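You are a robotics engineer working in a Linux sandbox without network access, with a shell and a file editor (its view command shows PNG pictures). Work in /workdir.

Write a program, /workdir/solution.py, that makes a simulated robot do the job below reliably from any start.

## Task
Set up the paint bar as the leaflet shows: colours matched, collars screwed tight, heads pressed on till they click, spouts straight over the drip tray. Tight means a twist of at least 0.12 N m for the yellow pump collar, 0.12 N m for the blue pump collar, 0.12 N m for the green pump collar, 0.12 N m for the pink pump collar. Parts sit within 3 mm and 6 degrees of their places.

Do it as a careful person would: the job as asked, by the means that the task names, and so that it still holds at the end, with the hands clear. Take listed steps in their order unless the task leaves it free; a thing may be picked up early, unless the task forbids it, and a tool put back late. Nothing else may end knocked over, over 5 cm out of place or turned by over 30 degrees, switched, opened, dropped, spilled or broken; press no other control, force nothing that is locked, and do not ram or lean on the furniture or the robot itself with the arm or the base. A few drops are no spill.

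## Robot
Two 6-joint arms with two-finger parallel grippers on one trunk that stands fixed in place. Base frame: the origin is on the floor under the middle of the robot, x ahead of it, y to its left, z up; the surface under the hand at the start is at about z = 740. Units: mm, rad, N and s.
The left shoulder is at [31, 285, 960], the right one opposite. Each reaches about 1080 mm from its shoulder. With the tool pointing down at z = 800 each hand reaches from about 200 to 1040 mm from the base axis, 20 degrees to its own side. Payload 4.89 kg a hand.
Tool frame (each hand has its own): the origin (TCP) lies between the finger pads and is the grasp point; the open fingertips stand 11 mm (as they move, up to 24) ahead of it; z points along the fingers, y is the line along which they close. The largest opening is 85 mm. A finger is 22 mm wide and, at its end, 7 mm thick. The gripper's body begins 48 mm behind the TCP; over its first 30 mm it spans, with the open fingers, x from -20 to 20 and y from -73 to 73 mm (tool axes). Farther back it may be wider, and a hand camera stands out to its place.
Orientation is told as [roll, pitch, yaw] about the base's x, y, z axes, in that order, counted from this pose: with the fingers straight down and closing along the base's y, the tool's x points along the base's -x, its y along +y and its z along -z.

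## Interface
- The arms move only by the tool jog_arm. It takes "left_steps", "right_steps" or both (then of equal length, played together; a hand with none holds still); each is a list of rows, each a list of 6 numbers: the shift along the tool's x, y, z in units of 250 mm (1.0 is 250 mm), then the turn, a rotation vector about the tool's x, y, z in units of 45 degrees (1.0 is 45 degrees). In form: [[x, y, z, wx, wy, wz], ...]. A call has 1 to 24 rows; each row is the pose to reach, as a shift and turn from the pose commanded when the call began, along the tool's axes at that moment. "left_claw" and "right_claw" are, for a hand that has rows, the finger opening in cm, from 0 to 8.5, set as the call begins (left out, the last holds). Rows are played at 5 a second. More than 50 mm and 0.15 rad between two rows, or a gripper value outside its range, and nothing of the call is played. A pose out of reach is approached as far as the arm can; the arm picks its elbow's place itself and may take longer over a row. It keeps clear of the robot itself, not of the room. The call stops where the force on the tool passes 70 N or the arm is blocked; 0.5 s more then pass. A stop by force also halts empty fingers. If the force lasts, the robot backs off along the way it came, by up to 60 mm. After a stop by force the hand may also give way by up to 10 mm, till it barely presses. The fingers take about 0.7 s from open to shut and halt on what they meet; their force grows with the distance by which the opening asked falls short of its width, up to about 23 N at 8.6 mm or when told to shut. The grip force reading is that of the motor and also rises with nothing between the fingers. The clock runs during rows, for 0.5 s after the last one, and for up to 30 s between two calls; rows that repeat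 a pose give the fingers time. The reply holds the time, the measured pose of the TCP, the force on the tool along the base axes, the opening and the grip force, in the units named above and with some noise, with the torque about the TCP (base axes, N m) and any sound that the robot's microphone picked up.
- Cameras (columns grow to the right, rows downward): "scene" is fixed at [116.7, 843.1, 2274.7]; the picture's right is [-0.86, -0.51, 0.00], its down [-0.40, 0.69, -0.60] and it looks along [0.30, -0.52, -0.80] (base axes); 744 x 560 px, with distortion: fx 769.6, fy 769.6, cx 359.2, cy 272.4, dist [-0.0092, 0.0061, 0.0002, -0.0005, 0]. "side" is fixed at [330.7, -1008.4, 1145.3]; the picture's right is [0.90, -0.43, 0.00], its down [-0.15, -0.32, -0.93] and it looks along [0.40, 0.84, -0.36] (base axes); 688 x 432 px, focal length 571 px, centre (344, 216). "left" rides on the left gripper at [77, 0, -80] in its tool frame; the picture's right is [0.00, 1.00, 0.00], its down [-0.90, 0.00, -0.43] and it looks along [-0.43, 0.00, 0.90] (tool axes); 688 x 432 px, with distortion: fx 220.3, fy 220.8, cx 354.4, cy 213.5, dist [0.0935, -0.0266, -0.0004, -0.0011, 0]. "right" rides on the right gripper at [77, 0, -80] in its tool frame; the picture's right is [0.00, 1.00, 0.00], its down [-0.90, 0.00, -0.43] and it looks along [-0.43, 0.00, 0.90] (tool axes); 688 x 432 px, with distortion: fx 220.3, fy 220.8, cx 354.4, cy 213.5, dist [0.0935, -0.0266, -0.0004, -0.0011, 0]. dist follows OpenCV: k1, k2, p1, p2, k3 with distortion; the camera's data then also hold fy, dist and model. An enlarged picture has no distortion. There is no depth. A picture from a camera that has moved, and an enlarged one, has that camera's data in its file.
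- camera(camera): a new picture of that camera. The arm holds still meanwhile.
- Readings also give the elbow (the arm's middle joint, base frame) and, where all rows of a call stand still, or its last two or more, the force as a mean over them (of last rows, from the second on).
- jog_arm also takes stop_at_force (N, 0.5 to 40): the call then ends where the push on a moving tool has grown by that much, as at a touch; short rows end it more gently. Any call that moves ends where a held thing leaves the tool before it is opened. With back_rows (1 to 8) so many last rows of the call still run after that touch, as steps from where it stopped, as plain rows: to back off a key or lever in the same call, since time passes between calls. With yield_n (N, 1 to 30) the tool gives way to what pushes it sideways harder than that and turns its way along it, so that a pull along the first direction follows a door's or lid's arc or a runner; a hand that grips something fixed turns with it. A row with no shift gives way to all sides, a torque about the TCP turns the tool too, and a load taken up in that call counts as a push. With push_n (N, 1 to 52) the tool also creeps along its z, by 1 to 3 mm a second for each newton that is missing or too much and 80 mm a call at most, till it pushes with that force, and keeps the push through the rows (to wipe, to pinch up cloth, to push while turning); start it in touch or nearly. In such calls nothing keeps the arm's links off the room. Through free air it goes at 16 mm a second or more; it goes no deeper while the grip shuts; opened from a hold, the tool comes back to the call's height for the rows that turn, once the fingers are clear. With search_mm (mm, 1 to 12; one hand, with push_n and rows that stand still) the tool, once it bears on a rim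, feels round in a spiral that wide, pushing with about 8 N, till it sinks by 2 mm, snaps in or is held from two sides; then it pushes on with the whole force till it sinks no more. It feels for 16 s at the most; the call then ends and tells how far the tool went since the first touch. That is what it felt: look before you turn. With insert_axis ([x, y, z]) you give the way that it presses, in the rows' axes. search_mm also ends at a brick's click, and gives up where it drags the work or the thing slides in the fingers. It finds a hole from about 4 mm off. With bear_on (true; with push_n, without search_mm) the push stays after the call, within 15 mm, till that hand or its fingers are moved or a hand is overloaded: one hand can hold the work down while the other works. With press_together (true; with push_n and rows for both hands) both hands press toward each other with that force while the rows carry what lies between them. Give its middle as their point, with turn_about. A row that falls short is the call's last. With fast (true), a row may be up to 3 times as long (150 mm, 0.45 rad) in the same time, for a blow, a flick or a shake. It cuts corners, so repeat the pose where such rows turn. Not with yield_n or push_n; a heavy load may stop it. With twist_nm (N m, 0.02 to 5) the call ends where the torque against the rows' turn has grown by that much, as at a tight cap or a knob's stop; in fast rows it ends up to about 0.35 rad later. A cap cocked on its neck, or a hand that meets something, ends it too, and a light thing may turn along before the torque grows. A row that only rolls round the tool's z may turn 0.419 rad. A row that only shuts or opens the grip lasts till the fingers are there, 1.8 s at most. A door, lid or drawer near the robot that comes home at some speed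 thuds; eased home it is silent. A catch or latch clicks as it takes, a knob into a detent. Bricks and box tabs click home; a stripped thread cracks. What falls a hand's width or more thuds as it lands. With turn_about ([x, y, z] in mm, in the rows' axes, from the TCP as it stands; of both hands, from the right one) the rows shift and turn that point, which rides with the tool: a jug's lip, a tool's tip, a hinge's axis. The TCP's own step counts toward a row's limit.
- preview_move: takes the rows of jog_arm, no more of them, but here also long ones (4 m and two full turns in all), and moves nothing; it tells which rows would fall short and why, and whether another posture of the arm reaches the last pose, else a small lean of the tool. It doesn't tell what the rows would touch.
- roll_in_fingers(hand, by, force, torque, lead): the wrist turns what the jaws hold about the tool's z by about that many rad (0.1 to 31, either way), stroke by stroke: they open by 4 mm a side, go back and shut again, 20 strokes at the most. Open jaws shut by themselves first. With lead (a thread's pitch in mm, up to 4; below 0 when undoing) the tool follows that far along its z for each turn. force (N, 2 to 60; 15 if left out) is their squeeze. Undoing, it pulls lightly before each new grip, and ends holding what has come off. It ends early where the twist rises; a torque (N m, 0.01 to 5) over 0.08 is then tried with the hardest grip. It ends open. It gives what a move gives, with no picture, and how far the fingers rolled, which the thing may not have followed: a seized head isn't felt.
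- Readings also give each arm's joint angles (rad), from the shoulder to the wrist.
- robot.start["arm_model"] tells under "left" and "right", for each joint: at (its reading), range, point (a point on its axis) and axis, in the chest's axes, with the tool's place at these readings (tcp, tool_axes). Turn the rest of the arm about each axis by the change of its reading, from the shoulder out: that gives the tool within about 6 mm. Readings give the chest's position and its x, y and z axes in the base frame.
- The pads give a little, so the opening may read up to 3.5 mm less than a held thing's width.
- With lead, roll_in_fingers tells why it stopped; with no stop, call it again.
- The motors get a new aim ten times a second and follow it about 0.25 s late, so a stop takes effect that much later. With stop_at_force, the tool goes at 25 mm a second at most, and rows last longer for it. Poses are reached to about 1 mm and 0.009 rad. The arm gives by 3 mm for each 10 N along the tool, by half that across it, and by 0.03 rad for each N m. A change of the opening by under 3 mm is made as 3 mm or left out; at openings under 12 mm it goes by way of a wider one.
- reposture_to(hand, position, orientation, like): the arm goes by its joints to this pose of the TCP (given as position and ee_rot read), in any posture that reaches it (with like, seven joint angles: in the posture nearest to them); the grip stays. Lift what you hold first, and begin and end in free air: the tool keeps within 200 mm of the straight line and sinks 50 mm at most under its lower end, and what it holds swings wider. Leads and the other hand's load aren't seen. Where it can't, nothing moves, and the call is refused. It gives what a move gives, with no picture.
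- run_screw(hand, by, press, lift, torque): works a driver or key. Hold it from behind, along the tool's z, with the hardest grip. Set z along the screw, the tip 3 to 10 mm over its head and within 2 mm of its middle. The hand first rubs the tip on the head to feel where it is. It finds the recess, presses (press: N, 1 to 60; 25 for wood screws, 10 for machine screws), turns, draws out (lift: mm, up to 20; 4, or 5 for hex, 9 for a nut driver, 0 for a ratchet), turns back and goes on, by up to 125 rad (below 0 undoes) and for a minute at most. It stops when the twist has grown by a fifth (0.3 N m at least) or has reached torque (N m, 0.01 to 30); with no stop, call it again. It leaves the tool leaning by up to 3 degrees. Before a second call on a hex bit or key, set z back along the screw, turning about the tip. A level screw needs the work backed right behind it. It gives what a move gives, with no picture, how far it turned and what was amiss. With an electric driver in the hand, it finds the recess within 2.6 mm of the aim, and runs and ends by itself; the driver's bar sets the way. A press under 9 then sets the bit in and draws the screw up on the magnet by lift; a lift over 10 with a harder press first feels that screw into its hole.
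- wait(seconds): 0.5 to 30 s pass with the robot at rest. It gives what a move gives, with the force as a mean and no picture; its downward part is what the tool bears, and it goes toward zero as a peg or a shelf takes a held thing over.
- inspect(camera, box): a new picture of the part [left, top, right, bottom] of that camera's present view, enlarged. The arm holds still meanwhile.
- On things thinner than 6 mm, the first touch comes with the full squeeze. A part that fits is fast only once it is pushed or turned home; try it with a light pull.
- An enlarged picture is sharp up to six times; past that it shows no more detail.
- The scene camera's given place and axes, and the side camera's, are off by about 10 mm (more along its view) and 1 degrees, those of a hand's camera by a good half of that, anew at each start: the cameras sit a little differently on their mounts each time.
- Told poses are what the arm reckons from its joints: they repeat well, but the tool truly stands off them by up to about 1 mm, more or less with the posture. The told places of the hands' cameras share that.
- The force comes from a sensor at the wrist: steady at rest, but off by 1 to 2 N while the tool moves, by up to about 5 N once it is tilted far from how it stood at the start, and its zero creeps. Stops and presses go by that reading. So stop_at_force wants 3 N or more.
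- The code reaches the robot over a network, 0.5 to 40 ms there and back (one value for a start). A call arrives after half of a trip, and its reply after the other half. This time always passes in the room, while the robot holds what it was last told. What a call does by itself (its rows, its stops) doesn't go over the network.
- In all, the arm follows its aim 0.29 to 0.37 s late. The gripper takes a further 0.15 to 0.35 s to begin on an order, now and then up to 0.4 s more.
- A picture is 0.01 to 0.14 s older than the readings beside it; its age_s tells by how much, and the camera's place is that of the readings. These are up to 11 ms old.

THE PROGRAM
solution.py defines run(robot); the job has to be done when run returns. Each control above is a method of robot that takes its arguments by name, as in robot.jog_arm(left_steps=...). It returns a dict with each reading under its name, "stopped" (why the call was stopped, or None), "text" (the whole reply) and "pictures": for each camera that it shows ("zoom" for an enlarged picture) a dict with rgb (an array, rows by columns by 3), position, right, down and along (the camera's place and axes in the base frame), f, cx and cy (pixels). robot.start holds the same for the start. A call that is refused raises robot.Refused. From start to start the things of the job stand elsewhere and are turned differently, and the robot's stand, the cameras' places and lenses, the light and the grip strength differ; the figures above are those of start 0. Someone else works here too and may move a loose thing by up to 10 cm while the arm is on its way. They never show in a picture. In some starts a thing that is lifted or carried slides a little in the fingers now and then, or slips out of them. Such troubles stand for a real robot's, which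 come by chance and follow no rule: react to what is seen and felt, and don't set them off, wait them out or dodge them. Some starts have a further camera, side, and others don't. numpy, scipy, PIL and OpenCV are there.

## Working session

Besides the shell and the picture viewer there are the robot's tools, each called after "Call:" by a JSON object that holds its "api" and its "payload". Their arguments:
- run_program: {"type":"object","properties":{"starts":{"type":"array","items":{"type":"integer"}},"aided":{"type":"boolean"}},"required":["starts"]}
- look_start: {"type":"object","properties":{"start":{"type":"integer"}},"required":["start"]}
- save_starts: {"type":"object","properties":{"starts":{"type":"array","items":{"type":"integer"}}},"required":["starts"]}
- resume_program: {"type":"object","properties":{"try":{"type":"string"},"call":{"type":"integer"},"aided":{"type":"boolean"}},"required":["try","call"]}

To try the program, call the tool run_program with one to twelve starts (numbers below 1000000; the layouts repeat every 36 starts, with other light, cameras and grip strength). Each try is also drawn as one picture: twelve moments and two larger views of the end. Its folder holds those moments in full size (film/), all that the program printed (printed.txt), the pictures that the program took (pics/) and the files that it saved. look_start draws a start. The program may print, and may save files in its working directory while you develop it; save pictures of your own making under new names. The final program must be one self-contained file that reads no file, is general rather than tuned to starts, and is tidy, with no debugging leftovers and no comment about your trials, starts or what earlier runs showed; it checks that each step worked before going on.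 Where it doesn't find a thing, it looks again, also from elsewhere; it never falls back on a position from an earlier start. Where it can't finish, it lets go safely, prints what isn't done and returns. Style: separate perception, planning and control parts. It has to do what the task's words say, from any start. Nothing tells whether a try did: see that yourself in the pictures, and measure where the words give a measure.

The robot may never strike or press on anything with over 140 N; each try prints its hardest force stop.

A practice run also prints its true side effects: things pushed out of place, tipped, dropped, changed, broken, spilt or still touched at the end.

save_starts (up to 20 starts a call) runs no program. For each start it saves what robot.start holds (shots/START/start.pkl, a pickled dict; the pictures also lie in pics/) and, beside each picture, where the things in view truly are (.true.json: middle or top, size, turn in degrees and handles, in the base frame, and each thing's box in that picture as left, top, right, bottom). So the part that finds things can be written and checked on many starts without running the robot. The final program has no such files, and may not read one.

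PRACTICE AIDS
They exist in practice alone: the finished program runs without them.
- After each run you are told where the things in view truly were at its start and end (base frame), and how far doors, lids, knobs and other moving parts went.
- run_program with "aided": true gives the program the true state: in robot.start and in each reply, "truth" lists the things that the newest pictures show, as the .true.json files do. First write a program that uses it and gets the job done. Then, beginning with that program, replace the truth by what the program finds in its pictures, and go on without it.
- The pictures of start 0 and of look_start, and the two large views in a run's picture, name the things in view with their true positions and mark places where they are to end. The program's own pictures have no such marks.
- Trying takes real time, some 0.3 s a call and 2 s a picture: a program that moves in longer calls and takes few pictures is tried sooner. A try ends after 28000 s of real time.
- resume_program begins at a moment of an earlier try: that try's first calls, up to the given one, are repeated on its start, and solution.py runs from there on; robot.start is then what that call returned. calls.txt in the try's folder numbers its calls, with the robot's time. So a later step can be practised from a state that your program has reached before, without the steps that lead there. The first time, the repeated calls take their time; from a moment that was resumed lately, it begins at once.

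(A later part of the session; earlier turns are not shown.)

```bash
cd /workdir && cat src/30_planning.py
```

```text
# ======================================================================================
# Planning: reach, clearance, grasps and paths
# ======================================================================================

class Arm:
    """Kinematics of one arm in its elbow-up posture, with the sizes of the robot's own model."""

    ROLL_LIMIT = 2.9
    LINK_RADIUS = 66.0
    MOTOR_RADIUS = 81.0
    TRUNK_RADIUS = 250.0
    OVERLAP = 270.0

    def __init__(self, name, start):
        model = start["arm_model"][name]
        chest = np.array(start["chest position"], float)
        points, tcp = np.array(model["point"]) + chest, np.array(model["tcp"]) + chest
        across = np.array(model["axis"][1])
        in_plane = points - np.outer(points @ across, across)
        self.name, self.side, self.base = name, 1 if name == "left" else -1, points[0]
        self.upper, self.fore = norm(in_plane[3] - in_plane[1]), norm(in_plane[4] - in_plane[3])
        self.wrist = norm(np.cross(tcp - points[5], model["axis"][6]))
        self.length = abs((tcp - points[5]) @ model["axis"][6])
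        self.offset = (points[5] - self.base) @ across

    def axes(self, position, pointing):
        """Wrist centre, the normal of the arm's plane, and the tool's -x and y at zero roll."""
        centre = position - self.length * pointing
        out = centre[..., :2] - self.base[:2]
        azimuth = np.arctan2(out[..., 1], out[..., 0]) - np.arcsin(
            np.clip(self.offset / np.maximum(norm(out, axis=-1), 1), -1, 1))
        across = np.stack([-np.sin(azimuth), np.cos(azimuth), 0 * azimuth], -1)
        forward = unit(np.cross(pointing, across))
        return centre, across, forward, np.cross(forward, pointing)

    def roll(self, tools):
        _, _, forward, sideways = self.axes(tools[..., :3, 3], tools[..., :3, 2])
        x = -tools[..., :3, 0]
        return np.arctan2((x * sideways).sum(-1), (x * forward).sum(-1))

    def tool(self, position, pointing, roll):
        """The tool pose with this TCP, z axis and last joint angle."""
        _, _, forward, sideways = self.axes(position, pointing)
        x = -np.cos(roll)[..., None] * forward - np.sin(roll)[..., None] * sideways
        tools = frame(position)
        tools[..., :3, :3] = np.stack([x, np.cross(pointing, x), pointing], -1)
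        return tools

    def spare(self, tools):
        """Reach left over at these tool poses; below zero they cannot be reached."""
        pointing = tools[..., :3, 2]
        centre, across, forward, _ = self.axes(tools[..., :3, 3], pointing)
        span = centre - self.wrist * forward - self.offset * across - self.base
        spare = np.min([self.upper + self.fore - 6 - norm(span, axis=-1),
                        (span * np.cross(across, UP)).sum(-1) - 200,
                        norm(centre[..., :2], axis=-1) - self.TRUNK_RADIUS], 0)
        fits = (np.abs(self.roll(tools)) < self.ROLL_LIMIT) & (np.abs((pointing * across).sum(-1)) < 0.9)
        fits &= np.minimum(self.side * centre[..., 1], self.side * tools[..., 1, 3]) > -self.OVERLAP
        return np.where(fits, spare, -100.0)

    def links(self, tools):
        """Centres of balls that cover the wrist and the forearm."""
        pointing = tools[..., :3, 2]
        centre, across, forward, _ = self.axes(tools[..., :3, 3], pointing)
        first = centre - self.wrist * forward
        motor = first - self.offset * across
        span = motor - self.base
        distance = norm(span, axis=-1, keepdims=True)
        ahead = (self.upper ** 2 - self.fore ** 2 + distance ** 2) / (2 * distance)
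        elbow = self.base + span / distance * ahead + unit(np.cross(span, across)) * np.sqrt(
            np.maximum(self.upper ** 2 - ahead ** 2, 0))
        balls = [centre + 55 * pointing, centre, (centre + first) / 2, first, (first + motor) / 2]
        return np.stack(balls + [motor + (elbow - motor) * t for t in np.linspace(0, 0.8, 6)], -2)

    def headroom(self, tools):
        """How high the wrist's motors are over the table."""
        return self.links(tools)[..., 2].min(-1) - self.MOTOR_RADIUS - TABLE

    def between(self, first, last, step=45.0, turn_step=0.135):
        """Tool poses from first (left out) to last: a straight line, with an even wrist roll."""
        rolls = self.roll(np.array([first, last]))
        count = int(max(norm(last[:3, 3] - first[:3, 3]) / step, abs(rolls[1] - rolls[0]) / turn_step))
        while True:
            t = np.r_[0, np.arange(count + 1) + 0.5, count + 1][:, None] / (count + 1)
            tools = self.tool(first[:3, 3] * (1 - t) + last[:3, 3] * t,
                              unit(first[:3, 2] * (1 - t) + last[:3, 2] * t),
                              rolls[0] * (1 - t[:, 0]) + rolls[1] * t[:, 0])
            steps = Rotation.from_matrix((inv(tools[:-1]) @ tools[1:])[:, :3, :3]).magnitude()
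            if steps.max() < turn_step or count > 200:
                return tools[1:]
            count += 1 + count // 8

    def within_reach(self, tool, spare=15.0):
        """This tool pose, drawn toward the shoulder as far as needed."""
        inward = unit(np.r_[self.base[:2] - tool[:2, 3], 0])
        options = frame(np.arange(0, 400, 10)[:, None] * inward) @ tool
        return options[np.argmax(self.spare(options) > spare)]


def tool_at(position, yaw=0.0, tilt=0.0):
    """Tool pose with the fingers down, leaned forward by tilt and then turned by yaw (degrees)."""
    return frame(position) @ turn("z", yaw) @ turn("y", -tilt) @ DOWNWARD


def clearance(arm, tools, gap, bodies, load=None, cap=10.0):
    """At each tool pose, the room between arm and bodies, and between arm and table.

    A load is a set of points in the tool frame; it counts as part of the arm."""
    skin = gripper(round(gap)).skin
    points = carry(tools, skin if load is None else np.r_[skin, load])
    balls, radius = arm.links(tools), arm.LINK_RADIUS
    return (np.minimum(distances(points, bodies, cap), distances(balls, bodies, cap + radius) - radius),
            np.minimum(points[..., 2].min(-1) - TABLE, arm.headroom(tools)))


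def crowding(arm, tools, gap, bodies):
    """Cost of taking the gripper through these poses; infinite where it would not get through."""
    if arm.spare(tools).min() < 0:
        return np.inf
    room, height = (values.min() for values in clearance(arm, tools, gap, bodies))
    return np.inf if min(room, height) < 0.8 else max(8 - room, 0) ** 2 / 8 + max(2.5 - height, 0)


def plan_route(arm, start, goal, gap, bodies, load=None):
    """Rows of tool poses from start to goal that pass well over the things on the table."""
    ends = np.array([start, goal])
    rooms, heights = clearance(arm, ends, gap, bodies, load, 22)
    slack = min(arm.spare(ends).min() - 1, 0)
    if min(arm.spare(goal), rooms[1], heights[1]) < -4:
        raise Trouble(f"the {arm.name} hand cannot stand where it is wanted")

    def leeway(values):
        return np.minimum(values, 0.65 * np.minimum(values, 60)) - 1

    def passable(stops):
        legs = list(zip(stops[:-1], stops[1:]))
        tools = np.concatenate([arm.between(first, last, 22, 0.135) for first, last in legs])
        if arm.spare(tools).min() < slack:
            return False
        away = norm(tools[:, None, :3, 3] - ends[:, :3, 3], axis=-1)
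        aside = norm(tools[:, None, :2, 3] - ends[:, :2, 3], axis=-1)
        room, height = clearance(arm, tools, gap, bodies, load, 22)
        return ((room >= np.minimum((leeway(rooms) + 0.12 * away).min(1), 20)).all()
                and (height >= np.minimum((leeway(heights) + 0.5 * aside).min(1), 110)).all())

    def options():
        yield []
        lowest = ends[:, 2, 3] - heights
        for height in (125, 165, 210, 280):
            raised = [arm.within_reach(shift(z=max(low + height - end[2, 3], 0)) @ end, 3)
                      for end, low in zip(ends, lowest)]
            yield raised[1:]
            yield raised[:1]
            yield raised
        chance = np.random.default_rng(0)
        for _ in range(150):
            stops = []
            for end in ends:
                position = end[:3, 3] + chance.uniform((-200, -120, 20), (40, 120, 280))
                pointing = unit(end[:3, 2] - UP * chance.uniform(0, 2))
                stops.append(arm.within_reach(arm.tool(position, pointing, arm.roll(end)), 3))
            yield stops

    for stops in options():
        stops = [start] + [stop for stop in stops if norm(stop - ends, axis=(1, 2)).min() > 5] + [goal]
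        if passable(stops):
            return np.concatenate([arm.between(first, last) for first, last in zip(stops[:-1], stops[1:])])
    raise Trouble(f"no free way for the {arm.name} hand")


# The tool's pose in the thing's frame, the width between the pads, the opening on the way in,
# how much worse than the best grasp it is, and whether the thing can be fitted with it.
Grasp = namedtuple("Grasp", "tool width opening cost fitting")


def pinches(point, yaws, leans, back, width, cost=0.0, fitting=True, axes=EYE, margins=(20, 9)):
    """Grasps round a point, with the TCP this far short of it, from many directions."""
    return [Grasp(frame(point) @ turn("z", yaw) @ axes @ turn("y", -lean) @ DOWNWARD @ shift(z=-back),
                  width, width + margin, cost + 2.0 * rank, fitting)
            for yaw, lean, (rank, margin) in product(yaws, leans, enumerate(margins))]


def both_ways(*angles):
    return sorted({sign * angle for angle in angles for sign in (1, -1)})


def end_to_end(rolls, height, depth, cost):
    """Grasps of a head between its back and its nozzle, which lies this deep between the pads."""
    return [Grasp(shift(23, 0, height) @ turn("x", roll) @ turn("z", yaw) @ DOWNWARD
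                  @ shift(z=depth - tip_ahead(71)), 71, 82, cost, False)
            for roll, yaw in product(rolls, (90, 270))]


@lru_cache(maxsize=None)
def grasps_of(kind):
    round_about, sideways = range(0, 360, 15), (turn("x", 90), turn("x", -90))
    if kind == "bottle":
        faces, leans = (0, 90, 180, 270), both_ways(0, 12, 24, 36, 48, 60)
        return (pinches((0, 0, 66), faces, leans, 8, 46)
                + pinches((0, 0, 52), faces, both_ways(48, 60, 90, 120), 10, 46, 2)
                + pinches((0, 0, 68), faces, leans, 24, 46, 4, False)
                + pinches((0, 0, 97.5), round_about, both_ways(44, 52), 18, 24, 8, False, margins=(18,)))
    if kind == "pump":
        leans = both_ways(0, 15, 25, 35, 45, 55, 65, 75, 90, 105, 120, 135)
        return (pinches((0, 0, 0), round_about, leans, 14, 33, margins=(17, 8))
                + pinches((0, 0, 22), round_about, leans, 17, 9, 3, False, margins=(14,))
                + [grasp for z in (-36, -66) for grasp in
                   pinches((0, 0, z), round_about, leans[:7] + leans[-7:], 18, 5.6, 3 - z / 40, False, margins=(14,))]
                + [grasp for axes in sideways for grasp in
                   pinches((0, 0, 0), round_about, (0,), 32.5, 20, 4, False, axes, (12,))])
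    if kind == "head":
        return ([grasp for lean, skew in product(both_ways(0, 15, 30, 45, 60), (0, -22, 22)) for grasp in
                 pinches((0, 0, 10 + abs(lean) / 7), (skew, 180 + skew), (lean,), 16.5, 24, abs(skew) / 15,
                         margins=(18, 9))]
                + [grasp for lean in both_ways(120, 135, 155, 180) for grasp in
                   pinches((0, 0, abs(lean) / 7 - 15), (0, 180), (lean,), 16.5, 24, 1, False, margins=(18, 9))]
                + [grasp for roll, yaw in product(range(0, 360, 15), (0, 180)) for grasp in
                   pinches((36, 0, 14.4), (0,), both_ways(0, 30, 45), 18, 7, 6, False,
                           turn("x", roll) @ turn("z", yaw), (12,))]
                + [grasp for axes, yaw in product(sideways, (0, 180)) for grasp in
                   pinches((26, 0, 14.6), (0,), both_ways(0, 9), 20.5, 7, 6, False, axes @ turn("z", yaw), (12,))]
                + [grasp for roll, yaw, x in product(range(0, 360, 30), (0, 180), (26, 42)) for grasp in
                   pinches((x, 0, 14.4), (0,), both_ways(0, 15), 22.3, 7, 10, False,
                           turn("x", roll) @ turn("z", yaw), (8,))]
                + [grasp for axes, (back, cost) in product(sideways, ((17, 3), (29, 12))) for grasp in
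                   pinches((0, 0, 10.25), range(0, 360, 10), (0,), back, 20.5, cost, False, axes, (14,))]
                + end_to_end(both_ways(0, 12, 22, 32), 12, 5.5, 5)
                + end_to_end(both_ways(125, 135, 145), 8, 3.5, 2))
    if kind == "holder":
        return [grasp for y, lean in product((0, -30, 30), both_ways(0, 15, 30)) for grasp in
                pinches((0, y, 76), (90, 270), (lean,), 6, 48, abs(y) / 20 + abs(lean) / 10)]
    return [grasp for x, y, lean in product((-21.5, 21.5), (0, -25, 25), both_ways(0, 15, 30)) for grasp in
            pinches((x, y, 20 + abs(lean) / 7), (90, 270), (lean,), 13, 2.5, abs(y) / 12, margins=(22, 13))]


SPOUT_PINCHES = pinches((38, 0, 14.3), (0, 180), both_ways(0, 15, 30, 45), 18, 7, margins=(36, 20))
STANDOFF, STEEPEST, HIGHEST_DROP = 60.0, 62.0, 7.0
BACKING = shift(z=-np.array([0, 12, 25, 40, STANDOFF]))

# Who carries, with which grasp, along which shifts away from the pick-up, and to which pose.
Transfer = namedtuple("Transfer", "arm grasp exit goal cost")
# Poses that a thing may end at, the straight way down to them, and the bodies that it may touch.
Target = namedtuple("Target", "poses rise partners fitting")


def plan_pick(arm, body, grasp, others):
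    """Cost of this grasp, and the shifts that take the thing out into the open."""
    tool = body.pose @ grasp.tool
    cost = crowding(arm, tool @ BACKING, grasp.opening, others)
    if cost < np.inf:
        cost = max(cost, crowding(arm, tool[None], grasp.width, others))
    if cost == np.inf or distances(carry(tool @ BACKING, gripper(round(grasp.opening)).skin), [body], 2).min() < 0.8:
        return np.inf, None
    skin = carry(body.pose, body.shape.skin)
    touch = min(distances(skin[None], others, 2)[0] - 1, 0)
    back, axis = -tool[:3, 2], body.pose[:3, 2]
    inward = unit(np.r_[arm.base[:2] - tool[:2, 3], 0])
    level = [way for way in (back * (1, 1, 0), axis * (1, 1, 0), -axis * (1, 1, 0)) if norm(way) > 0.3]
    ways = [UP * 45, UP * 100, unit(UP + inward) * 60, back * 70, unit(back + UP) * 70, axis * 100]
    ways += [unit(way) * length + UP * 8 for length in (70, 130) for way in level]
    for rank, way in enumerate(ways):
        steps = UP * 4 + np.linspace(0, 1, 2 + int(norm(way) // 12))[:, None] * way
        above = steps[-1] + UP * np.arange(0, 100, 15)[:, None]
        if way[2] > 0 and distances(skin + steps[:, None], others, 2).min() > touch \
                and distances(skin + above[:, None], others, 6).min() > 5:
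            crowded = crowding(arm, frame(steps) @ tool, grasp.width, others)
            if crowded < np.inf:
                return max(cost, crowded) + 0.3 * rank, frame(steps)
    return np.inf, None


def release_gap(grasp):
    return min(grasp.opening, grasp.width + (12 if grasp.width > 15 else 8))


def plan_transfer(body, target, arms, scenery, active=None, grasps=None):
    """The best way to carry body to the target with one grasp, or None."""
    others = [other for other in scenery if other.name != body.name]
    grasps = [grasp for grasp in grasps or grasps_of(body.kind) if (grasp.fitting or not target.fitting)
              and body.pose[2, :3] @ grasp.tool[:3, 2] < -0.45]
    if not grasps or not len(target.poses):
        return None
    holds = np.array([grasp.tool for grasp in grasps])
    picks, places = body.pose @ holds, target.poses[None] @ holds[:, None]
    leans = [angle_between(tools[..., :3, 2], -UP) for tools in (picks, places)]
    base = (np.array([grasp.cost for grasp in grasps]) + (leans[0] / 40) ** 2)[:, None]
    if target.fitting:
        base = base + np.where(leans[1] > STEEPEST, np.inf, leans[1] / 12) + 0.7 * (1 + places[..., 0, 0])
    else:
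        tilts = angle_between(target.poses[:, :3, 2], UP)
        base = base + np.where(leans[1] > 80, np.inf, (leans[1] / 40) ** 2) + (tilts - tilts.min()) / 10
    for tried in body.tried_grasps:
        base = base + 5 * (norm((picks - tried) * (40, 40, 40, 1), axis=(1, 2)) < 25)[:, None]
    queue = []
    for arm in arms:
        spare = np.minimum(np.minimum(arm.spare(picks), arm.spare(picks @ BACKING[-1]))[:, None],
                           np.minimum(arm.spare(places), arm.spare(shift(z=target.rise) @ places)))
        rolls = arm.roll(picks)[:, None], arm.roll(places)
        costs = base + np.where(spare < (5 if target.fitting else 0), np.inf, np.maximum(25 - spare, 0) / 6)
        costs += 0.15 * np.abs(rolls[0] - rolls[1]) + 3 * np.maximum(np.maximum(*map(np.abs, rolls)) - 2.6, 0)
        costs += 1.5 * (arm is not active)
        queue += [(row.min(), i, arm, row) for i, row in enumerate(costs) if row.min() < np.inf]
    best = Transfer(None, None, None, None, np.inf)
    for least, i, arm, row in sorted(queue, key=lambda entry: entry[0]):
        if least >= best.cost:
            break
        gap = release_gap(grasps[i])
        drops = np.maximum(TABLE + 1.5 - carry(places[i], gripper(round(gap)).skin)[..., 2].min(1), 0)
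        row = np.where(drops > HIGHEST_DROP, np.inf, row + drops / 2)
        pick_cost, way_out = plan_pick(arm, body, grasps[i], others) if row.min() < best.cost else (np.inf, None)
        for k in np.argsort(row)[:12]:
            if pick_cost + row[k] >= best.cost:
                break
            place = shift(z=drops[k]) @ places[i, k]
            leaving = np.r_[shift(z=np.linspace(0, target.rise, 4)) @ place, place @ BACKING[1:]]
            cost = pick_cost + row[k] + 0.5 * crowding(arm, leaving, gap, others)
            if cost < best.cost:
                best = Transfer(arm, grasps[i], way_out, target.poses[k], cost)
    return best if best.arm else None


def in_the_way(body, target, scenery):
    """The bodies that lie where this one has to go."""
    skin = carry(shift(z=np.linspace(0, target.rise, 4)) @ target.poses[0], body.shape.skin)
    return [other for other in scenery if other.name != body.name and other not in target.partners
            and distances(skin, [other], 2).min() < 1]


def beside(body, others):
    """Those of the others that lie so near to body that the fingers may not fit between."""
    skin = carry(body.pose, body.shape.skin)[None]
    return [other for other in others if other is not body and distances(skin, [other], 30)[0] < 25]


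def grounded(kind, poses):
    """These poses, raised or lowered till the thing's lowest point is at zero."""
    return shift(z=-carry(poses, SHAPES[kind].skin)[..., 2].min(-1)) @ poses


# How a thing is laid down, in stages from the way it should lie to the way that is farthest from it.
# A stage has groups of poses; let go in any pose of a group, the thing comes to rest in the first.
RESTS = {
    "tray": [[EYE[None]]],
    "pump": [[grounded("pump", turn("y", 90) @ SYMMETRIES["pump"])]],
    "bottle": [[EYE[None]], [np.array(FALLEN["bottle"])]],
    "head": [[grounded("head", turn("x", [0, 25, -25, 30, -30, 35, -35]))],
             [np.r_[[stance], grounded("head", turn("x", side * np.array([90, 100])))]
              for stance, side in zip(FALLEN["head"], (1, -1))],
             [FALLEN["head"][2][None]]],
}


def free_spots(body, scenery):
    """Places on the table with room for body and hand, best first: near the stand, far from the edge."""
    stand = next(other for other in scenery if other.kind == "stand")
    spots = block(np.arange(400, stand.pose[0, 3] + 30, 20), np.arange(-460, 461, 20), (TABLE + 10,))
    room = distances(spots[:, None], scenery, 200) - (150 if body.kind == "tray" else 60)
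    worth = np.minimum(room, 50) - 0.12 * np.abs(spots[:, 1] - stand.pose[1, 3])
    worth -= 0.05 * np.abs(spots[:, 0] - 620) + 0.25 * np.maximum(520 - spots[:, 0], 0)
    chosen = []
    for spot in spots[np.argsort(-worth)][room[np.argsort(-worth)] > 0] - UP * 10:
        if all(norm(spot - other) > 110 for other in chosen):
            chosen.append(spot)
    return chosen[:4]


def rests_at(body, spot, stage):
    """The groups of this stage, at twelve headings each, with the body's middle on the spot."""
    return np.concatenate([frame(spot) @ turn("z", np.arange(0, 360, 30))[:, None]
                           @ frame(-carry(rests[0], body.shape.box).mean(0) * (1, 1, 0)) @ rests
                           for rests in stage])


def plan_laying(arm, body, grasp, held, scenery):
    """A pose on the table at which the hand can put down what it holds.

    Where the hand has no room to bring it to a rest, the body is let go at a slant or just above."""
    others, gap = [other for other in scenery if other.name != body.name], release_gap(grasp)
    for spot in free_spots(body, scenery):
        rests = np.concatenate([rests_at(body, spot, stage).reshape(-1, 4, 4) for stage in RESTS[body.kind]])
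        pointing = (rests @ inv(held))[:, :3, 2]
        leans = angle_between(pointing, -UP)
        slants = np.maximum(leans - np.array([[70], [60], [44], [20]]), 0)
        easing = frame(spot, unit(np.cross(pointing, -UP)) * np.radians(slants)[..., None]) @ frame(-spot)
        tools = shift(z=TABLE) @ grounded(body.kind, (easing @ rests).reshape(-1, 4, 4)) @ inv(held)
        drops = np.maximum(1.5 - clearance(arm, tools, gap, [])[1], 0)
        tools = shift(z=drops) @ tools
        costs = (leans + 2 * angle_between(rests[:, :3, 2], UP) + 5 * slants).ravel()
        order = np.argsort(costs + 8 * drops + 3 * np.abs(arm.roll(tools)))
        for tool in tools[order][arm.spare(tools[order]) > 0][:150]:
            if crowding(arm, np.r_[shift(z=[0, 50]) @ tool, tool @ BACKING], gap, others) < 3:
                return tool @ held
    raise Trouble(f"there is no place to put the {body.name} down")


def plan_via(body, stops, target, arms, scenery, active):
    """A transfer to one of these rests, from which body can go on to the target if one is given."""
    others = [other for other in scenery if other.name != body.name]
    rated = []
    for rests in stops:
        if distances(carry(rests[:1], body.shape.skin), others, 30)[0] > 20:
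            onward = target and plan_transfer(body.at(rests[0]), target, arms, scenery)
            rated += [(onward.cost if onward else 0.0, rests)] * bool(onward or not target)
    for margin in (4, np.inf) if rated else ():
        poses = np.concatenate([rests for cost, rests in rated if cost < min(entry[0] for entry in rated) + margin])
        if plan := plan_transfer(body, Target(poses, 40, (), False), arms, scenery, active):
            return plan
    return None


def plan_relay(body, target, arms, scenery, active=None):
    """A transfer to a free spot from which body can go on to the target, if one is given.

    A fallen body that cannot be righted at once is laid so that it can be next."""
    spots = free_spots(body, scenery)
    fallen = round(angle_between(body.pose[:3, 2], UP) / 90)
    for stage in RESTS[body.kind][:fallen + 1] if spots else ():
        stops = [rests_at(body, spot, stage) for spot in spots]
        for rests in stops:
            if plan := plan_via(body, rests, target, arms, scenery, active):
                return plan
        target = Target(np.reshape(stops[:2], (-1, 4, 4)), 40, (), False)
    return None


def plan_slide(holder, goal, arms, scenery):
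    """A transfer that slides the holder over the table to the goal, or None."""
    others = [other for other in scenery if other.name != holder.name]
    way = twist_of(inv(holder.pose) @ goal)
    shares = np.linspace(0, 1, 3 + int(max(norm(way[:3]) / 10, norm(way[3:]) / 0.08)))[:, None]
    poses = holder.pose @ frame(way[:3] * shares, way[3:] * shares)
    room = distances(carry(poses, holder.shape.skin), others, 8)
    if room.min() < min(room[0], room[-1] + 20) - 1:
        return None
    best = Transfer(None, None, None, None, np.inf)
    for arm, grasp in product(arms, grasps_of(holder.kind)):
        tools = np.r_[poses[0] @ grasp.tool @ BACKING[::-1], poses @ grasp.tool, goal @ grasp.tool @ BACKING]
        if grasp.cost < best.cost and np.abs(np.diff(arm.roll(tools))).max() < 1:
            cost = grasp.cost + crowding(arm, tools, grasp.opening, others)
            if cost < best.cost:
                best = Transfer(arm, grasp, shift(z=3) @ poses @ inv(holder.pose), goal, cost)
    return best if best.arm else None


def plan_freeing(part, holder, arms, scenery):
    """A slide of the holder after which a part that lies on it or by it can be taken, or None."""
    others = [other for other in scenery if other.name not in (part.name, holder.name)]
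    gap = distances(carry(part.pose, part.shape.skin)[None], [holder], 150)[0]
    riding = gap < 3 and distances(part.pose[None, :3, 3] * (1, 1, 0) + UP * (TABLE + 4), [holder], 1)[0] < 0
    moves = product((0, -70, -140), both_ways(0, 70), both_ways(0, 45, 90)) if gap < 150 else ()
    for x, y, angle in sorted(moves, key=lambda move: norm(move * np.array([1, 1, 1.3])))[1:]:
        goal = shift(x, y) @ holder.pose @ turn("z", angle)
        after = part.at(goal @ inv(holder.pose) @ part.pose) if riding else part
        slide = plan_slide(holder, goal, arms, others + [part] * (not riding))
        relay = slide and plan_relay(after, None, arms, others + [holder.at(goal)])
        if relay and relay.cost < 12:
            return slide
    return None


# Tool poses for one clockwise stroke round an upright axis, and how far apart they are.
Stroke = namedtuple("Stroke", "arm grip start span")


def plan_stroke(pump, arms, scenery, active=None):
    """The hand, grip and wrist sweep with which to turn an upright pump's collar."""
    others = [other for other in scenery if other.name != pump.name]
    angles, best = np.arange(0, 720, 5), (np.inf, None)
    for arm, lean in product(arms, both_ways(0, 10, 20, 30)):
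        grip = turn("y", -lean) @ DOWNWARD @ shift(z=-16 - abs(lean) / 6)
        tools = frame(pump.pose[:3, 3]) @ turn("z", angles) @ grip
        spare = np.min([arm.spare(shift(z=z) @ tools) for z in (-8, 10)], 0)
        fine = (spare > 6) & (arm.spare(shift(z=25) @ tools @ shift(z=-20)) > -5 * abs(lean))
        if fine.any():
            fine[fine] = clearance(arm, shift(z=-7) @ tools[fine], 44, [o for o in others if o.colour != pump.colour])[0] > 3
        edges = np.flatnonzero(np.diff(np.r_[0, fine, 0])).reshape(-1, 2)
        for first, last in edges:
            span = min(angles[last - 1] - angles[first], 190 if lean else 340)
            cost = abs(lean) / 5 + 900 / max(span, 1) + 1.5 * (arm is not active) + max(20 - spare[first:last].min(), 0) / 10
            if span >= 40 and cost < best[0]:
                best = (cost, Stroke(arm, grip, angles[last - 1], span))
    return best[1]


def plan_press(head, arms, scenery, active=None):
    """An arm, and a tool pose at which its shut fingertips touch the middle of the head's top."""
    others = [other for other in scenery if other.colour != head.colour]
    options = []
    for arm, yaw, lean in product(arms, range(0, 360, 30), (0, 15, 30, 45)):
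        tip = shift(-11 * np.sign(lean), 0, -tip_ahead(0))
        tool = tool_at(carry(head.pose, UP * HEAD_HEIGHT)[0], yaw, lean) @ tip
        cost = crowding(arm, shift(z=np.array([-10, 0, 25])) @ tool, 0, others)
        options.append((cost + lean / 10 + abs(arm.roll(tool)) / 3 + 1.5 * (arm is not active), arm, tool))
    cost, arm, tool = min(options, key=lambda entry: entry[0])
    if cost == np.inf:
        raise Trouble(f"no hand can press on the {head.name}")
    return arm, tool


def overhead(arm, body):
    """Tool poses from which the hand's camera sees both ends of a long body alike, best first."""
    yaw = np.degrees(np.arctan2(body.pose[1, 0], body.pose[0, 0]))
    tools = [arm.within_reach(tool_at((*body.pose[:2, 3], TABLE + 200), yaw + half) @ shift(-25))
             for half in (0, 180)]
    return sorted(tools, key=lambda tool: abs(arm.roll(tool)))


def parking(arm):
    """Where a hand waits while the other works; it sees its half of the table from there."""
    return tool_at((470, arm.side * 490, TABLE + 350), 0, 10)


def survey_poses(arm, stand):
    """Tool poses that show the stand from several sides, and this arm's half of the table."""
    x, y, s = stand.pose[0, 3], stand.pose[1, 3], arm.side
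    return [arm.within_reach(tool_at((ahead, aside, TABLE + height), yaw, tilt))
            for ahead, aside, height, yaw, tilt in (
                (x - 60, s * 430, 250, 0, 16), (x + 130, s * 470, 260, -s * 120, -8),
                (x + 10, y + s * 60, 280, -s * 90, 0), (x - 110, y + s * 40, 300, 0, 0),
                (x + 70, y + s * 230, 270, s * 70, 0))]


def poses_round(arm, point):
    """Tool poses from which the hand's camera looks at a point from different sides."""
    return [arm.within_reach(tool_at(point, yaw, tilt) @ shift(-30, 0, -240))
            for yaw, tilt in ((0, 15), (-arm.side * 80, 15), (arm.side * 80, 15), (0, 40), (-arm.side * 140, 10))]
```

```bash
cd /workdir && cat src/40_control.py; sed -n 1,300p src/50_job.py
```

```text
# ======================================================================================
# Control: one hand's moves, grip, senses and camera
# ======================================================================================

ROW_UNITS = np.repeat([250.0, np.pi / 4], 3)
ROWS_PER_CALL = 20


class Hand:
    """Plays tool poses as rows, and keeps the pose last commanded and the last readings."""

    def __init__(self, robot, name):
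        self.robot, self.name, self.reply = robot, name, robot.start
        self.arm = Arm(name, robot.start)
        self.camera = Camera(robot.start["pictures"][name])
        self.aim = self.tool
        self.clicked = False

    def reading(self, key):
        return np.array(self.reply[f"{self.name}_{key}"], float)

    @property
    def tool(self):
        turned = Rotation.from_euler("xyz", self.reading("ee_rot"))
        return frame(self.reading("position"), turned.as_rotvec()) @ DOWNWARD

    @property
    def gap(self):
        return float(np.clip(self.reading("finger_gap"), 0, 85))

    @property
    def downward(self):
        """The way down, in the tool's axes."""
        return (-self.aim[2, :3]).tolist()

    def send(self, rows, gap=None, **guards):
        """One call of rows in mm and rad; tells whether it ran to its end.

        Rows count from the commanded pose, which is never told: it is tracked here, and drawn
        toward the measured pose, which scatters round it."""
        if gap is not None:
            guards[f"{self.name}_claw"] = float(np.clip(gap, 0, 85)) / 10
        try:
            self.reply = self.robot.jog_arm(**{f"{self.name}_steps": (rows / ROW_UNITS).tolist()}, **guards)
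        except self.robot.Refused as refusal:
            raise Trouble(f"a move was refused: {refusal}") from refusal
        self.clicked |= any(line.startswith("heard") and ("snap" in line or "click" in line)
                            for line in self.reply["text"].splitlines())
        self.aim = self.aim @ frame(rows[-1, :3], rows[-1, 3:])
        astray = twist_of(inv(self.aim) @ self.tool)
        lost = self.reply["stopped"] or "push_n" in guards or norm(astray[:3]) > 3 or norm(astray[3:]) > 0.03
        self.aim = self.tool if lost else self.aim @ frame(astray[:3] / 2, astray[3:] / 3)
        return not self.reply["stopped"]

    def play(self, tools, gap=None, **guards):
        """Goes through the tool poses; tells whether nothing stopped the hand."""
        if self.arm.headroom(tools).min() < min(self.arm.headroom(self.aim), 0) - 6:
            raise Trouble(f"the {self.name} wrist would come down on the table")
        for first in range(0, len(tools), ROWS_PER_CALL):
            batch = tools[first:first + ROWS_PER_CALL]
            if not self.send(np.array([twist_of(inv(self.aim) @ tool) for tool in batch]), gap, **guards):
                return False
            if not guards and 5 < norm(self.tool[:3, 3] - batch[-1][:3, 3]) < 25:
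                self.send(twist_of(inv(self.aim) @ batch[-1]) * np.array([[0.5], [1]]))
            if not guards and norm(self.tool[:3, 3] - batch[-1][:3, 3]) > 12:
                raise Trouble(f"the {self.name} hand fell short")
        return True

    def go(self, tool, step=25.0, **guards):
        """A short straight move."""
        way = twist_of(inv(self.aim) @ tool)
        count = int(max(norm(way[:3]) / step, norm(way[3:]) / 0.1)) + 1
        shares = np.arange(1, count + 1)[:, None] / count
        return self.play(self.aim @ frame(way[:3] * shares, way[3:] * shares), **guards)

    def lower(self, distance, force, step=4.0):
        """Goes straight down; tells whether something stopped the hand with this force."""
        return not self.go(shift(z=-distance) @ self.aim, step, stop_at_force=force)

    def feel_in(self, force, radius):
        """Feels round for the way down while bearing on a rim."""
        self.send(np.zeros((3, 6)), push_n=force, search_mm=radius, insert_axis=self.downward)

    def sweep(self, centre, degrees, step, lead=0.0, **guards):
        """Turns about the vertical through centre, rising by lead for each anticlockwise turn."""
        angles = np.linspace(0, degrees, min(int(abs(degrees) / step) + 2, 25))[1:]
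        tools = frame(centre) @ shift(z=lead * angles / 360) @ turn("z", angles) @ frame(-centre) @ self.aim
        return self.send(np.c_[(inv(self.aim) @ tools)[:, :3, 3], np.outer(np.radians(angles), self.aim[2, :3])],
                         **guards)

    def twist_about(self, centre):
        """The torque on the tool about the vertical through centre, in N m."""
        lever = (self.tool[:3, 3] - centre) / 1000
        return self.reading("ft_torque")[2] + np.cross(lever, self.reading("ft_force"))[2]

    def grip(self, gap):
        self.send(np.zeros((1, 6)), gap)
        for _ in range(2):
            if gap > 0 and abs(self.gap - gap) > 3.5:
                self.send(np.zeros((2, 6)))

    def holds(self, grasp):
        return max(grasp.width - 4.5, 1.5) < self.gap < grasp.width + 3

    def look(self, points=None):
        """A new view: the whole picture, or the part with these points enlarged."""
        if points is None:
            picture = self.robot.camera(camera=self.name)["pictures"][self.name]
        else:
            box = self.camera.box_round(self.tool, points)
            picture = self.robot.inspect(camera=self.name, box=box)["pictures"]["zoom"]
        return View(self.camera, picture, self.tool, self.gap)

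    def first_view(self):
        return View(self.camera, self.robot.start["pictures"][self.name], self.tool, self.gap)


# ======================================================================================
# The job
# ======================================================================================

# Heights above its place at which a part first meets what takes it, at which the hand may let it
# go, and at which the hand looks at both; and the force with which it is pushed home.
Fitting = namedtuple("Fitting", "meeting entered overview push")
FITTINGS = {"bottle": Fitting(36 - POCKET_FLOOR, 4.0, 70, 9),
            "pump": Fitting(179 - COLLAR_SEAT, 26.0, 104, 9),
            "tray": Fitting(16 - RECESS_FLOOR, 1.9, 38, 9),
            "head": Fitting(STEM_TOP - HEAD_SEAT, 3.0, 36, 13.5)}
TIGHT, TIGHTENING = 0.15, 0.2
HARD_PUSH = 24.0
PATIENCE = 7.0

# What the working hand holds: the body, the grasp, and the body's pose in the tool frame.
Load = namedtuple("Load", "body grasp held")


class Moved(Trouble):
    """Things are not where the plan had them; the hand is empty and clear."""


class Lost(Trouble):
    """A thing is nowhere to be seen."""


class Job:
    def __init__(self, robot):
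        self.hands = [Hand(robot, name) for name in ("left", "right")]
        self.arms = [hand.arm for hand in self.hands]
        self.scene = Scene()
        self.hand = None
        self.load = None
        self.missing = set()
        self.fastened = set()
        self.straightened = set()
        self.effort = dict.fromkeys(self.scene.parts + [self.scene.holder], 0.0)
        self.holder_home = None

    # ---- getting about -----------------------------------------------------------------

    @property
    def active(self):
        return self.hand and self.hand.arm

    def use(self, arm):
        """Makes this arm the working one, with the other parked."""
        if self.active not in (None, arm):
            self.park()
        self.hand = self.hands[self.arms.index(arm)]
        return self.hand

    def park(self):
        if self.hand:
            self.travel(parking(self.hand.arm), 85)
        self.hand = None

    def travel(self, tool, gap=None):
        """Takes the working hand, with what it holds, over the things to a tool pose."""
        hand, body = self.hand, self.load and self.load.body
        cargo = body and carry(self.load.held, body.shape.skin)
        if body and body.kind == "bottle":
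            cargo = np.r_[cargo, cargo - 25 * tool[2, :3]]
        route = plan_route(hand.arm, hand.aim, tool, max(gap or 0, hand.gap), self.scene.others(body), cargo)
        if not hand.play(route, gap):
            raise Trouble(f"the {hand.name} hand was stopped on its way: {hand.reply['stopped']}")
        if body:
            body.pose = hand.tool @ self.load.held

    def back_off(self, distance=STANDOFF):
        """Draws the open hand away from what it stands at."""
        hand, shares = self.hand, np.linspace(0.1, 1, 5)[:, None]
        back = -hand.aim[:3, 2]
        inward = unit(np.r_[hand.arm.base[:2] - hand.aim[:2, 3], 0])
        ways = [frame(shares * distance * way) @ hand.aim
                for way in (back, unit(back + UP), UP, unit(back + 0.3 * inward))]
        rooms = [clearance(hand.arm, way, hand.gap, self.scene.known, cap=4)[0].min()
                 + min(hand.arm.spare(way).min(), 0) for way in ways]
        hand.go(hand.arm.within_reach(ways[int(np.argmax(np.round(rooms)))][-1], -2))

    # ---- finding things ----------------------------------------------------------------

    def views_from(self, arm, tools, points=None):
        """Yields a view from each of these tool poses that the hand can get to."""
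        self.use(arm)
        for tool in tools:
            if arm.spare(tool) > 0 and np.min(clearance(arm, tool[None], 85, self.scene.known, cap=30)) > 20:
                self.travel(tool, 85)
                yield self.hand.look(points)

    def find_stand(self, views, least):
        """Adds views of the stand and learns both cameras' mountings on it; tells if the views agree."""
        scene = self.scene
        self.park()
        for hand in self.hands:
            hand.play(hand.arm.between(hand.aim, parking(hand.arm)))
            views.append(hand.look())
        more = self.views_from(self.arms[0], [tool_at((x, 0, TABLE + 360), 0, 12) for x in (500, 620, 400)])
        while not (poses := search(scene.stand, views, [], *STAND_AREA, STANCES["stand"][0])):
            views.append(next(more, None))
            if views[-1] is None:
                return False
        scene.stand.pose, scene.room.pose = poses[0], frame(poses[0][:3, 3])
        for hand in reversed(self.hands):
            views += self.views_from(hand.arm, survey_poses(hand.arm, scene.stand))
            if calibrate(hand.camera, scene.stand, views) < least:
                return False
        return True

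    def survey(self):
        """Finds the stand, and then everything else."""
        scene, views = self.scene, [hand.first_view() for hand in self.hands]
        if not self.find_stand(views, CALIBRATED):
            views = []
            if not self.find_stand(views, SURE["stand"]):
                raise Lost("the stand is not to be made out")
        scene.read_labels(views)
        for body in [scene.leaflet, scene.holder] + scene.parts:
            if not scene.locate(body, views) and body in scene.parts:
                self.missing.add(body)

    def look_for(self, body):
        """Looks for a body: first round where it was, then all over the table."""
        scene, views = self.scene, []
        last = scene.holder.pose if body.pose is None else body.pose
        rounds = [(arm, survey_poses(arm, scene.stand) + [parking(arm)]) for arm in self.arms]
        if last is not None:
            arm = max(self.arms, key=lambda arm: arm.side * last[1, 3] + 150 * (arm is self.active))
            rounds = [(arm, poses_round(arm, last[:3, 3]))] + rounds[::arm.side]
        for arm, tools in rounds:
            for view in self.views_from(arm, tools):
                views.append(view)
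                scene.follow_moves(view, body)
                if len(views) > 1 and scene.locate(body, views):
                    self.missing.discard(body)
                    if body in scene.parts:
                        scene.note_seating(body)
                    return
        raise Lost(f"the {body.name} is not to be seen")

    def look_over(self, tray):
        """A view that shows the whole tray from above."""
        views = self.views_from(self.active, overhead(self.active, tray), carry(tray.pose, 1.25 * TRAY.box))
        return next(views, None) or self.hand.look()

    def find_again(self, body, view):
        """Checks in this view that things lie where the plan has them."""
        scene, planned = self.scene, body.pose
        if not scene.follow(body, view):
            self.missing.add(body)
            raise Moved(f"the {body.name} is gone")
        if scene.follow_moves(view, body) or mismatch(body, planned, body.pose) > 7:
            raise Moved(f"something has moved at the {body.name}")

    def check_stand(self, view):
        """Notes where the stand now is, with all that is seated in it."""
        if not (self.scene.confirm(self.scene.stand, view) or self.scene.follow(self.scene.stand, self.hand.look())):
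            self.missing.add(self.scene.stand)
            raise Trouble("the stand is not where it was")

    # ---- picking up and putting down ---------------------------------------------------

    def approach(self, body, grasp):
        """Brings the open hand before a body, and makes sure that it lies as planned."""
        scene = self.scene
        if body is scene.tray:
            self.find_again(body, self.look_over(body))
        self.travel(body.pose @ grasp.tool @ BACKING[-1], grasp.opening)
        view = self.hand.look()
        if body in scene.seated:
            self.check_stand(view)
        elif body is not scene.tray:
            self.find_again(body, view)
            if body.kind == "head" and scene.note_turned_over(body, self.hand.look(carry(body.pose, 1.3 * HEAD.box))):
                raise Moved(f"the {body.name} lies the other way up")
        elif not scene.keeps_its_line(body, view) or scene.follow_moves(view, body):
            raise Moved("something has moved at the tray")

    def take(self, body, plan):
        """Shuts the fingers on a body."""
        grasp, hand = plan.grasp, self.use(plan.arm)
        body.tried_grasps.append(body.pose @ grasp.tool)
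        self.approach(body, grasp)
        tool = body.pose @ grasp.tool
        if np.min(clearance(hand.arm, tool @ BACKING, grasp.opening, self.scene.others(body))) < -2.5:
            raise Moved(f"there is less room at the {body.name} than it seemed")
        hand.go(tool @ shift(z=-40))
        if not hand.go(tool, 5, stop_at_force=6) and norm(hand.tool[:3, 3] - tool[:3, 3]) > 3:
            raise Trouble(f"the fingers met something at the {body.name}")
        hand.grip(0)
        hand.clicked = False
        if not hand.holds(grasp):
            raise Trouble(f"the fingers missed the {body.name}")
        along_pads = twist_of(inv(hand.tool) @ tool) * (1, 0, 1, 0, 1, 0)
        self.load = Load(body, grasp, frame(along_pads[:3], along_pads[3:]) @ inv(grasp.tool))

    def pick(self, body, plan):
        self.take(body, plan)
        self.fastened.discard(body)
        self.straightened.discard(body)
        if not self.hand.play(plan.exit @ self.hand.aim):
            raise Trouble(f"the {body.name} did not come along")
        body.pose = self.hand.tool @ self.load.held
        self.check_grip()

    def let_go(self):
        (body, grasp, held), self.load = self.load, None
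        self.scene.put(body, self.hand.tool @ held)
        self.hand.grip(release_gap(grasp))
        self.back_off()

    def check_grip(self):
        if not self.hand.holds(self.load.grasp):
            raise Trouble(f"the {self.load.body.name} has slipped out")

    def check_load(self, points):
        """Looks at the held body and these points, and notes how it sits in the fingers; gives the view.

        What is pinched at a thin part is mostly hidden by the fingers, and is taken to sit as it did."""
        body, grasp, held = self.load
        self.check_grip()
        view = self.hand.look(np.r_[carry(self.hand.tool @ held, body.shape.box), points])
        if grasp.width > 15:
            self.load = self.load._replace(held=self.scene.in_hand(body, view, held))
        body.pose = view.tool @ self.load.held
        return view

    def lay_down(self, pose):
        """Puts the held body down at this pose."""
        hand = self.hand
        self.travel(hand.arm.within_reach(shift(z=50) @ pose @ inv(self.load.held), 0))
        self.check_load(carry(pose, self.load.body.shape.box))
        tool = shift(z=20) @ pose @ inv(self.load.held)
        if crowding(hand.arm, tool[None], hand.gap, self.scene.others(self.load.body)) < np.inf:
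            hand.go(tool)
        self.set_down()

    def relay(self, body, plan, brushed=()):
        """Carries a body to a spot where it is easier to take; the fingers may shift the brushed ones."""
        self.missing.update(brushed)
        self.pick(body, plan)
        self.lay_down(plan.goal)
        if body.kind == "head":
            self.missing.add(body)

    def slide_holder(self, plan):
        self.pick(self.scene.holder, plan)
        self.set_down()
        self.scene.follow(self.scene.holder, self.hand.look())

    def free(self, part, plan):
        """Slides the holder aside for a part that cannot be taken as it lies."""
        if self.holder_home is None:
            self.holder_home = self.scene.holder.pose
        self.slide_holder(plan)
        self.missing.add(part)

    def return_holder(self):
        """Slides the holder back, if it was taken from its place."""
        scene, holder = self.scene, self.scene.holder
        while self.holder_home is not None and self.effort[holder] < PATIENCE:
            if holder in self.missing:
                self.attempt(holder, partial(self.look_for, holder))
            elif mismatch(holder, holder.pose, self.holder_home) < 12:
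                self.holder_home = None
            elif plan := plan_slide(holder, self.holder_home, self.arms, scene.known):
                self.attempt(holder, partial(self.slide_holder, plan))
            else:
                return

    # ---- clearing up after trouble -----------------------------------------------------

    def put_aside(self):
        """Lifts the held body clear and lays it on a free spot."""
        hand, (body, grasp, held) = self.hand, self.load
        rise = self.scene.nearest_place(body)[2, 3] + FITTINGS[body.kind].overview - (hand.tool @ held)[2, 3]
        if norm((hand.tool @ held - self.scene.nearest_place(body))[:2, 3]) < 30 and rise > 0:
            hand.go(hand.arm.within_reach(shift(z=rise) @ hand.aim, -2))
        self.lay_down(plan_laying(hand.arm, body, grasp, held, self.scene.known))

    def set_down(self):
        """Lowers the held body onto whatever is under it, and lets go."""
        hand = self.hand
        drop = carry(hand.aim @ self.load.held, self.load.body.shape.skin)[:, 2].min() - TABLE
        height = clearance(hand.arm, hand.aim[None], release_gap(self.load.grasp), [])[1][0]
        hand.lower(max(min(drop + 12, height - 0.5), 1), 3.5)
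        self.let_go()

    def withdraw(self):
        """Opens the empty hand and draws it back; what has slipped out is taken to lie below."""
        gap = max(self.hand.gap + 12, 25)
        if self.load:
            (body, grasp, held), self.load = self.load, None
            gap = max(gap, release_gap(grasp))
            pose = self.hand.tool @ held
            body.pose = shift(z=TABLE - carry(pose, body.shape.box)[:, 2].min()) @ pose
        self.hand.grip(gap)
```

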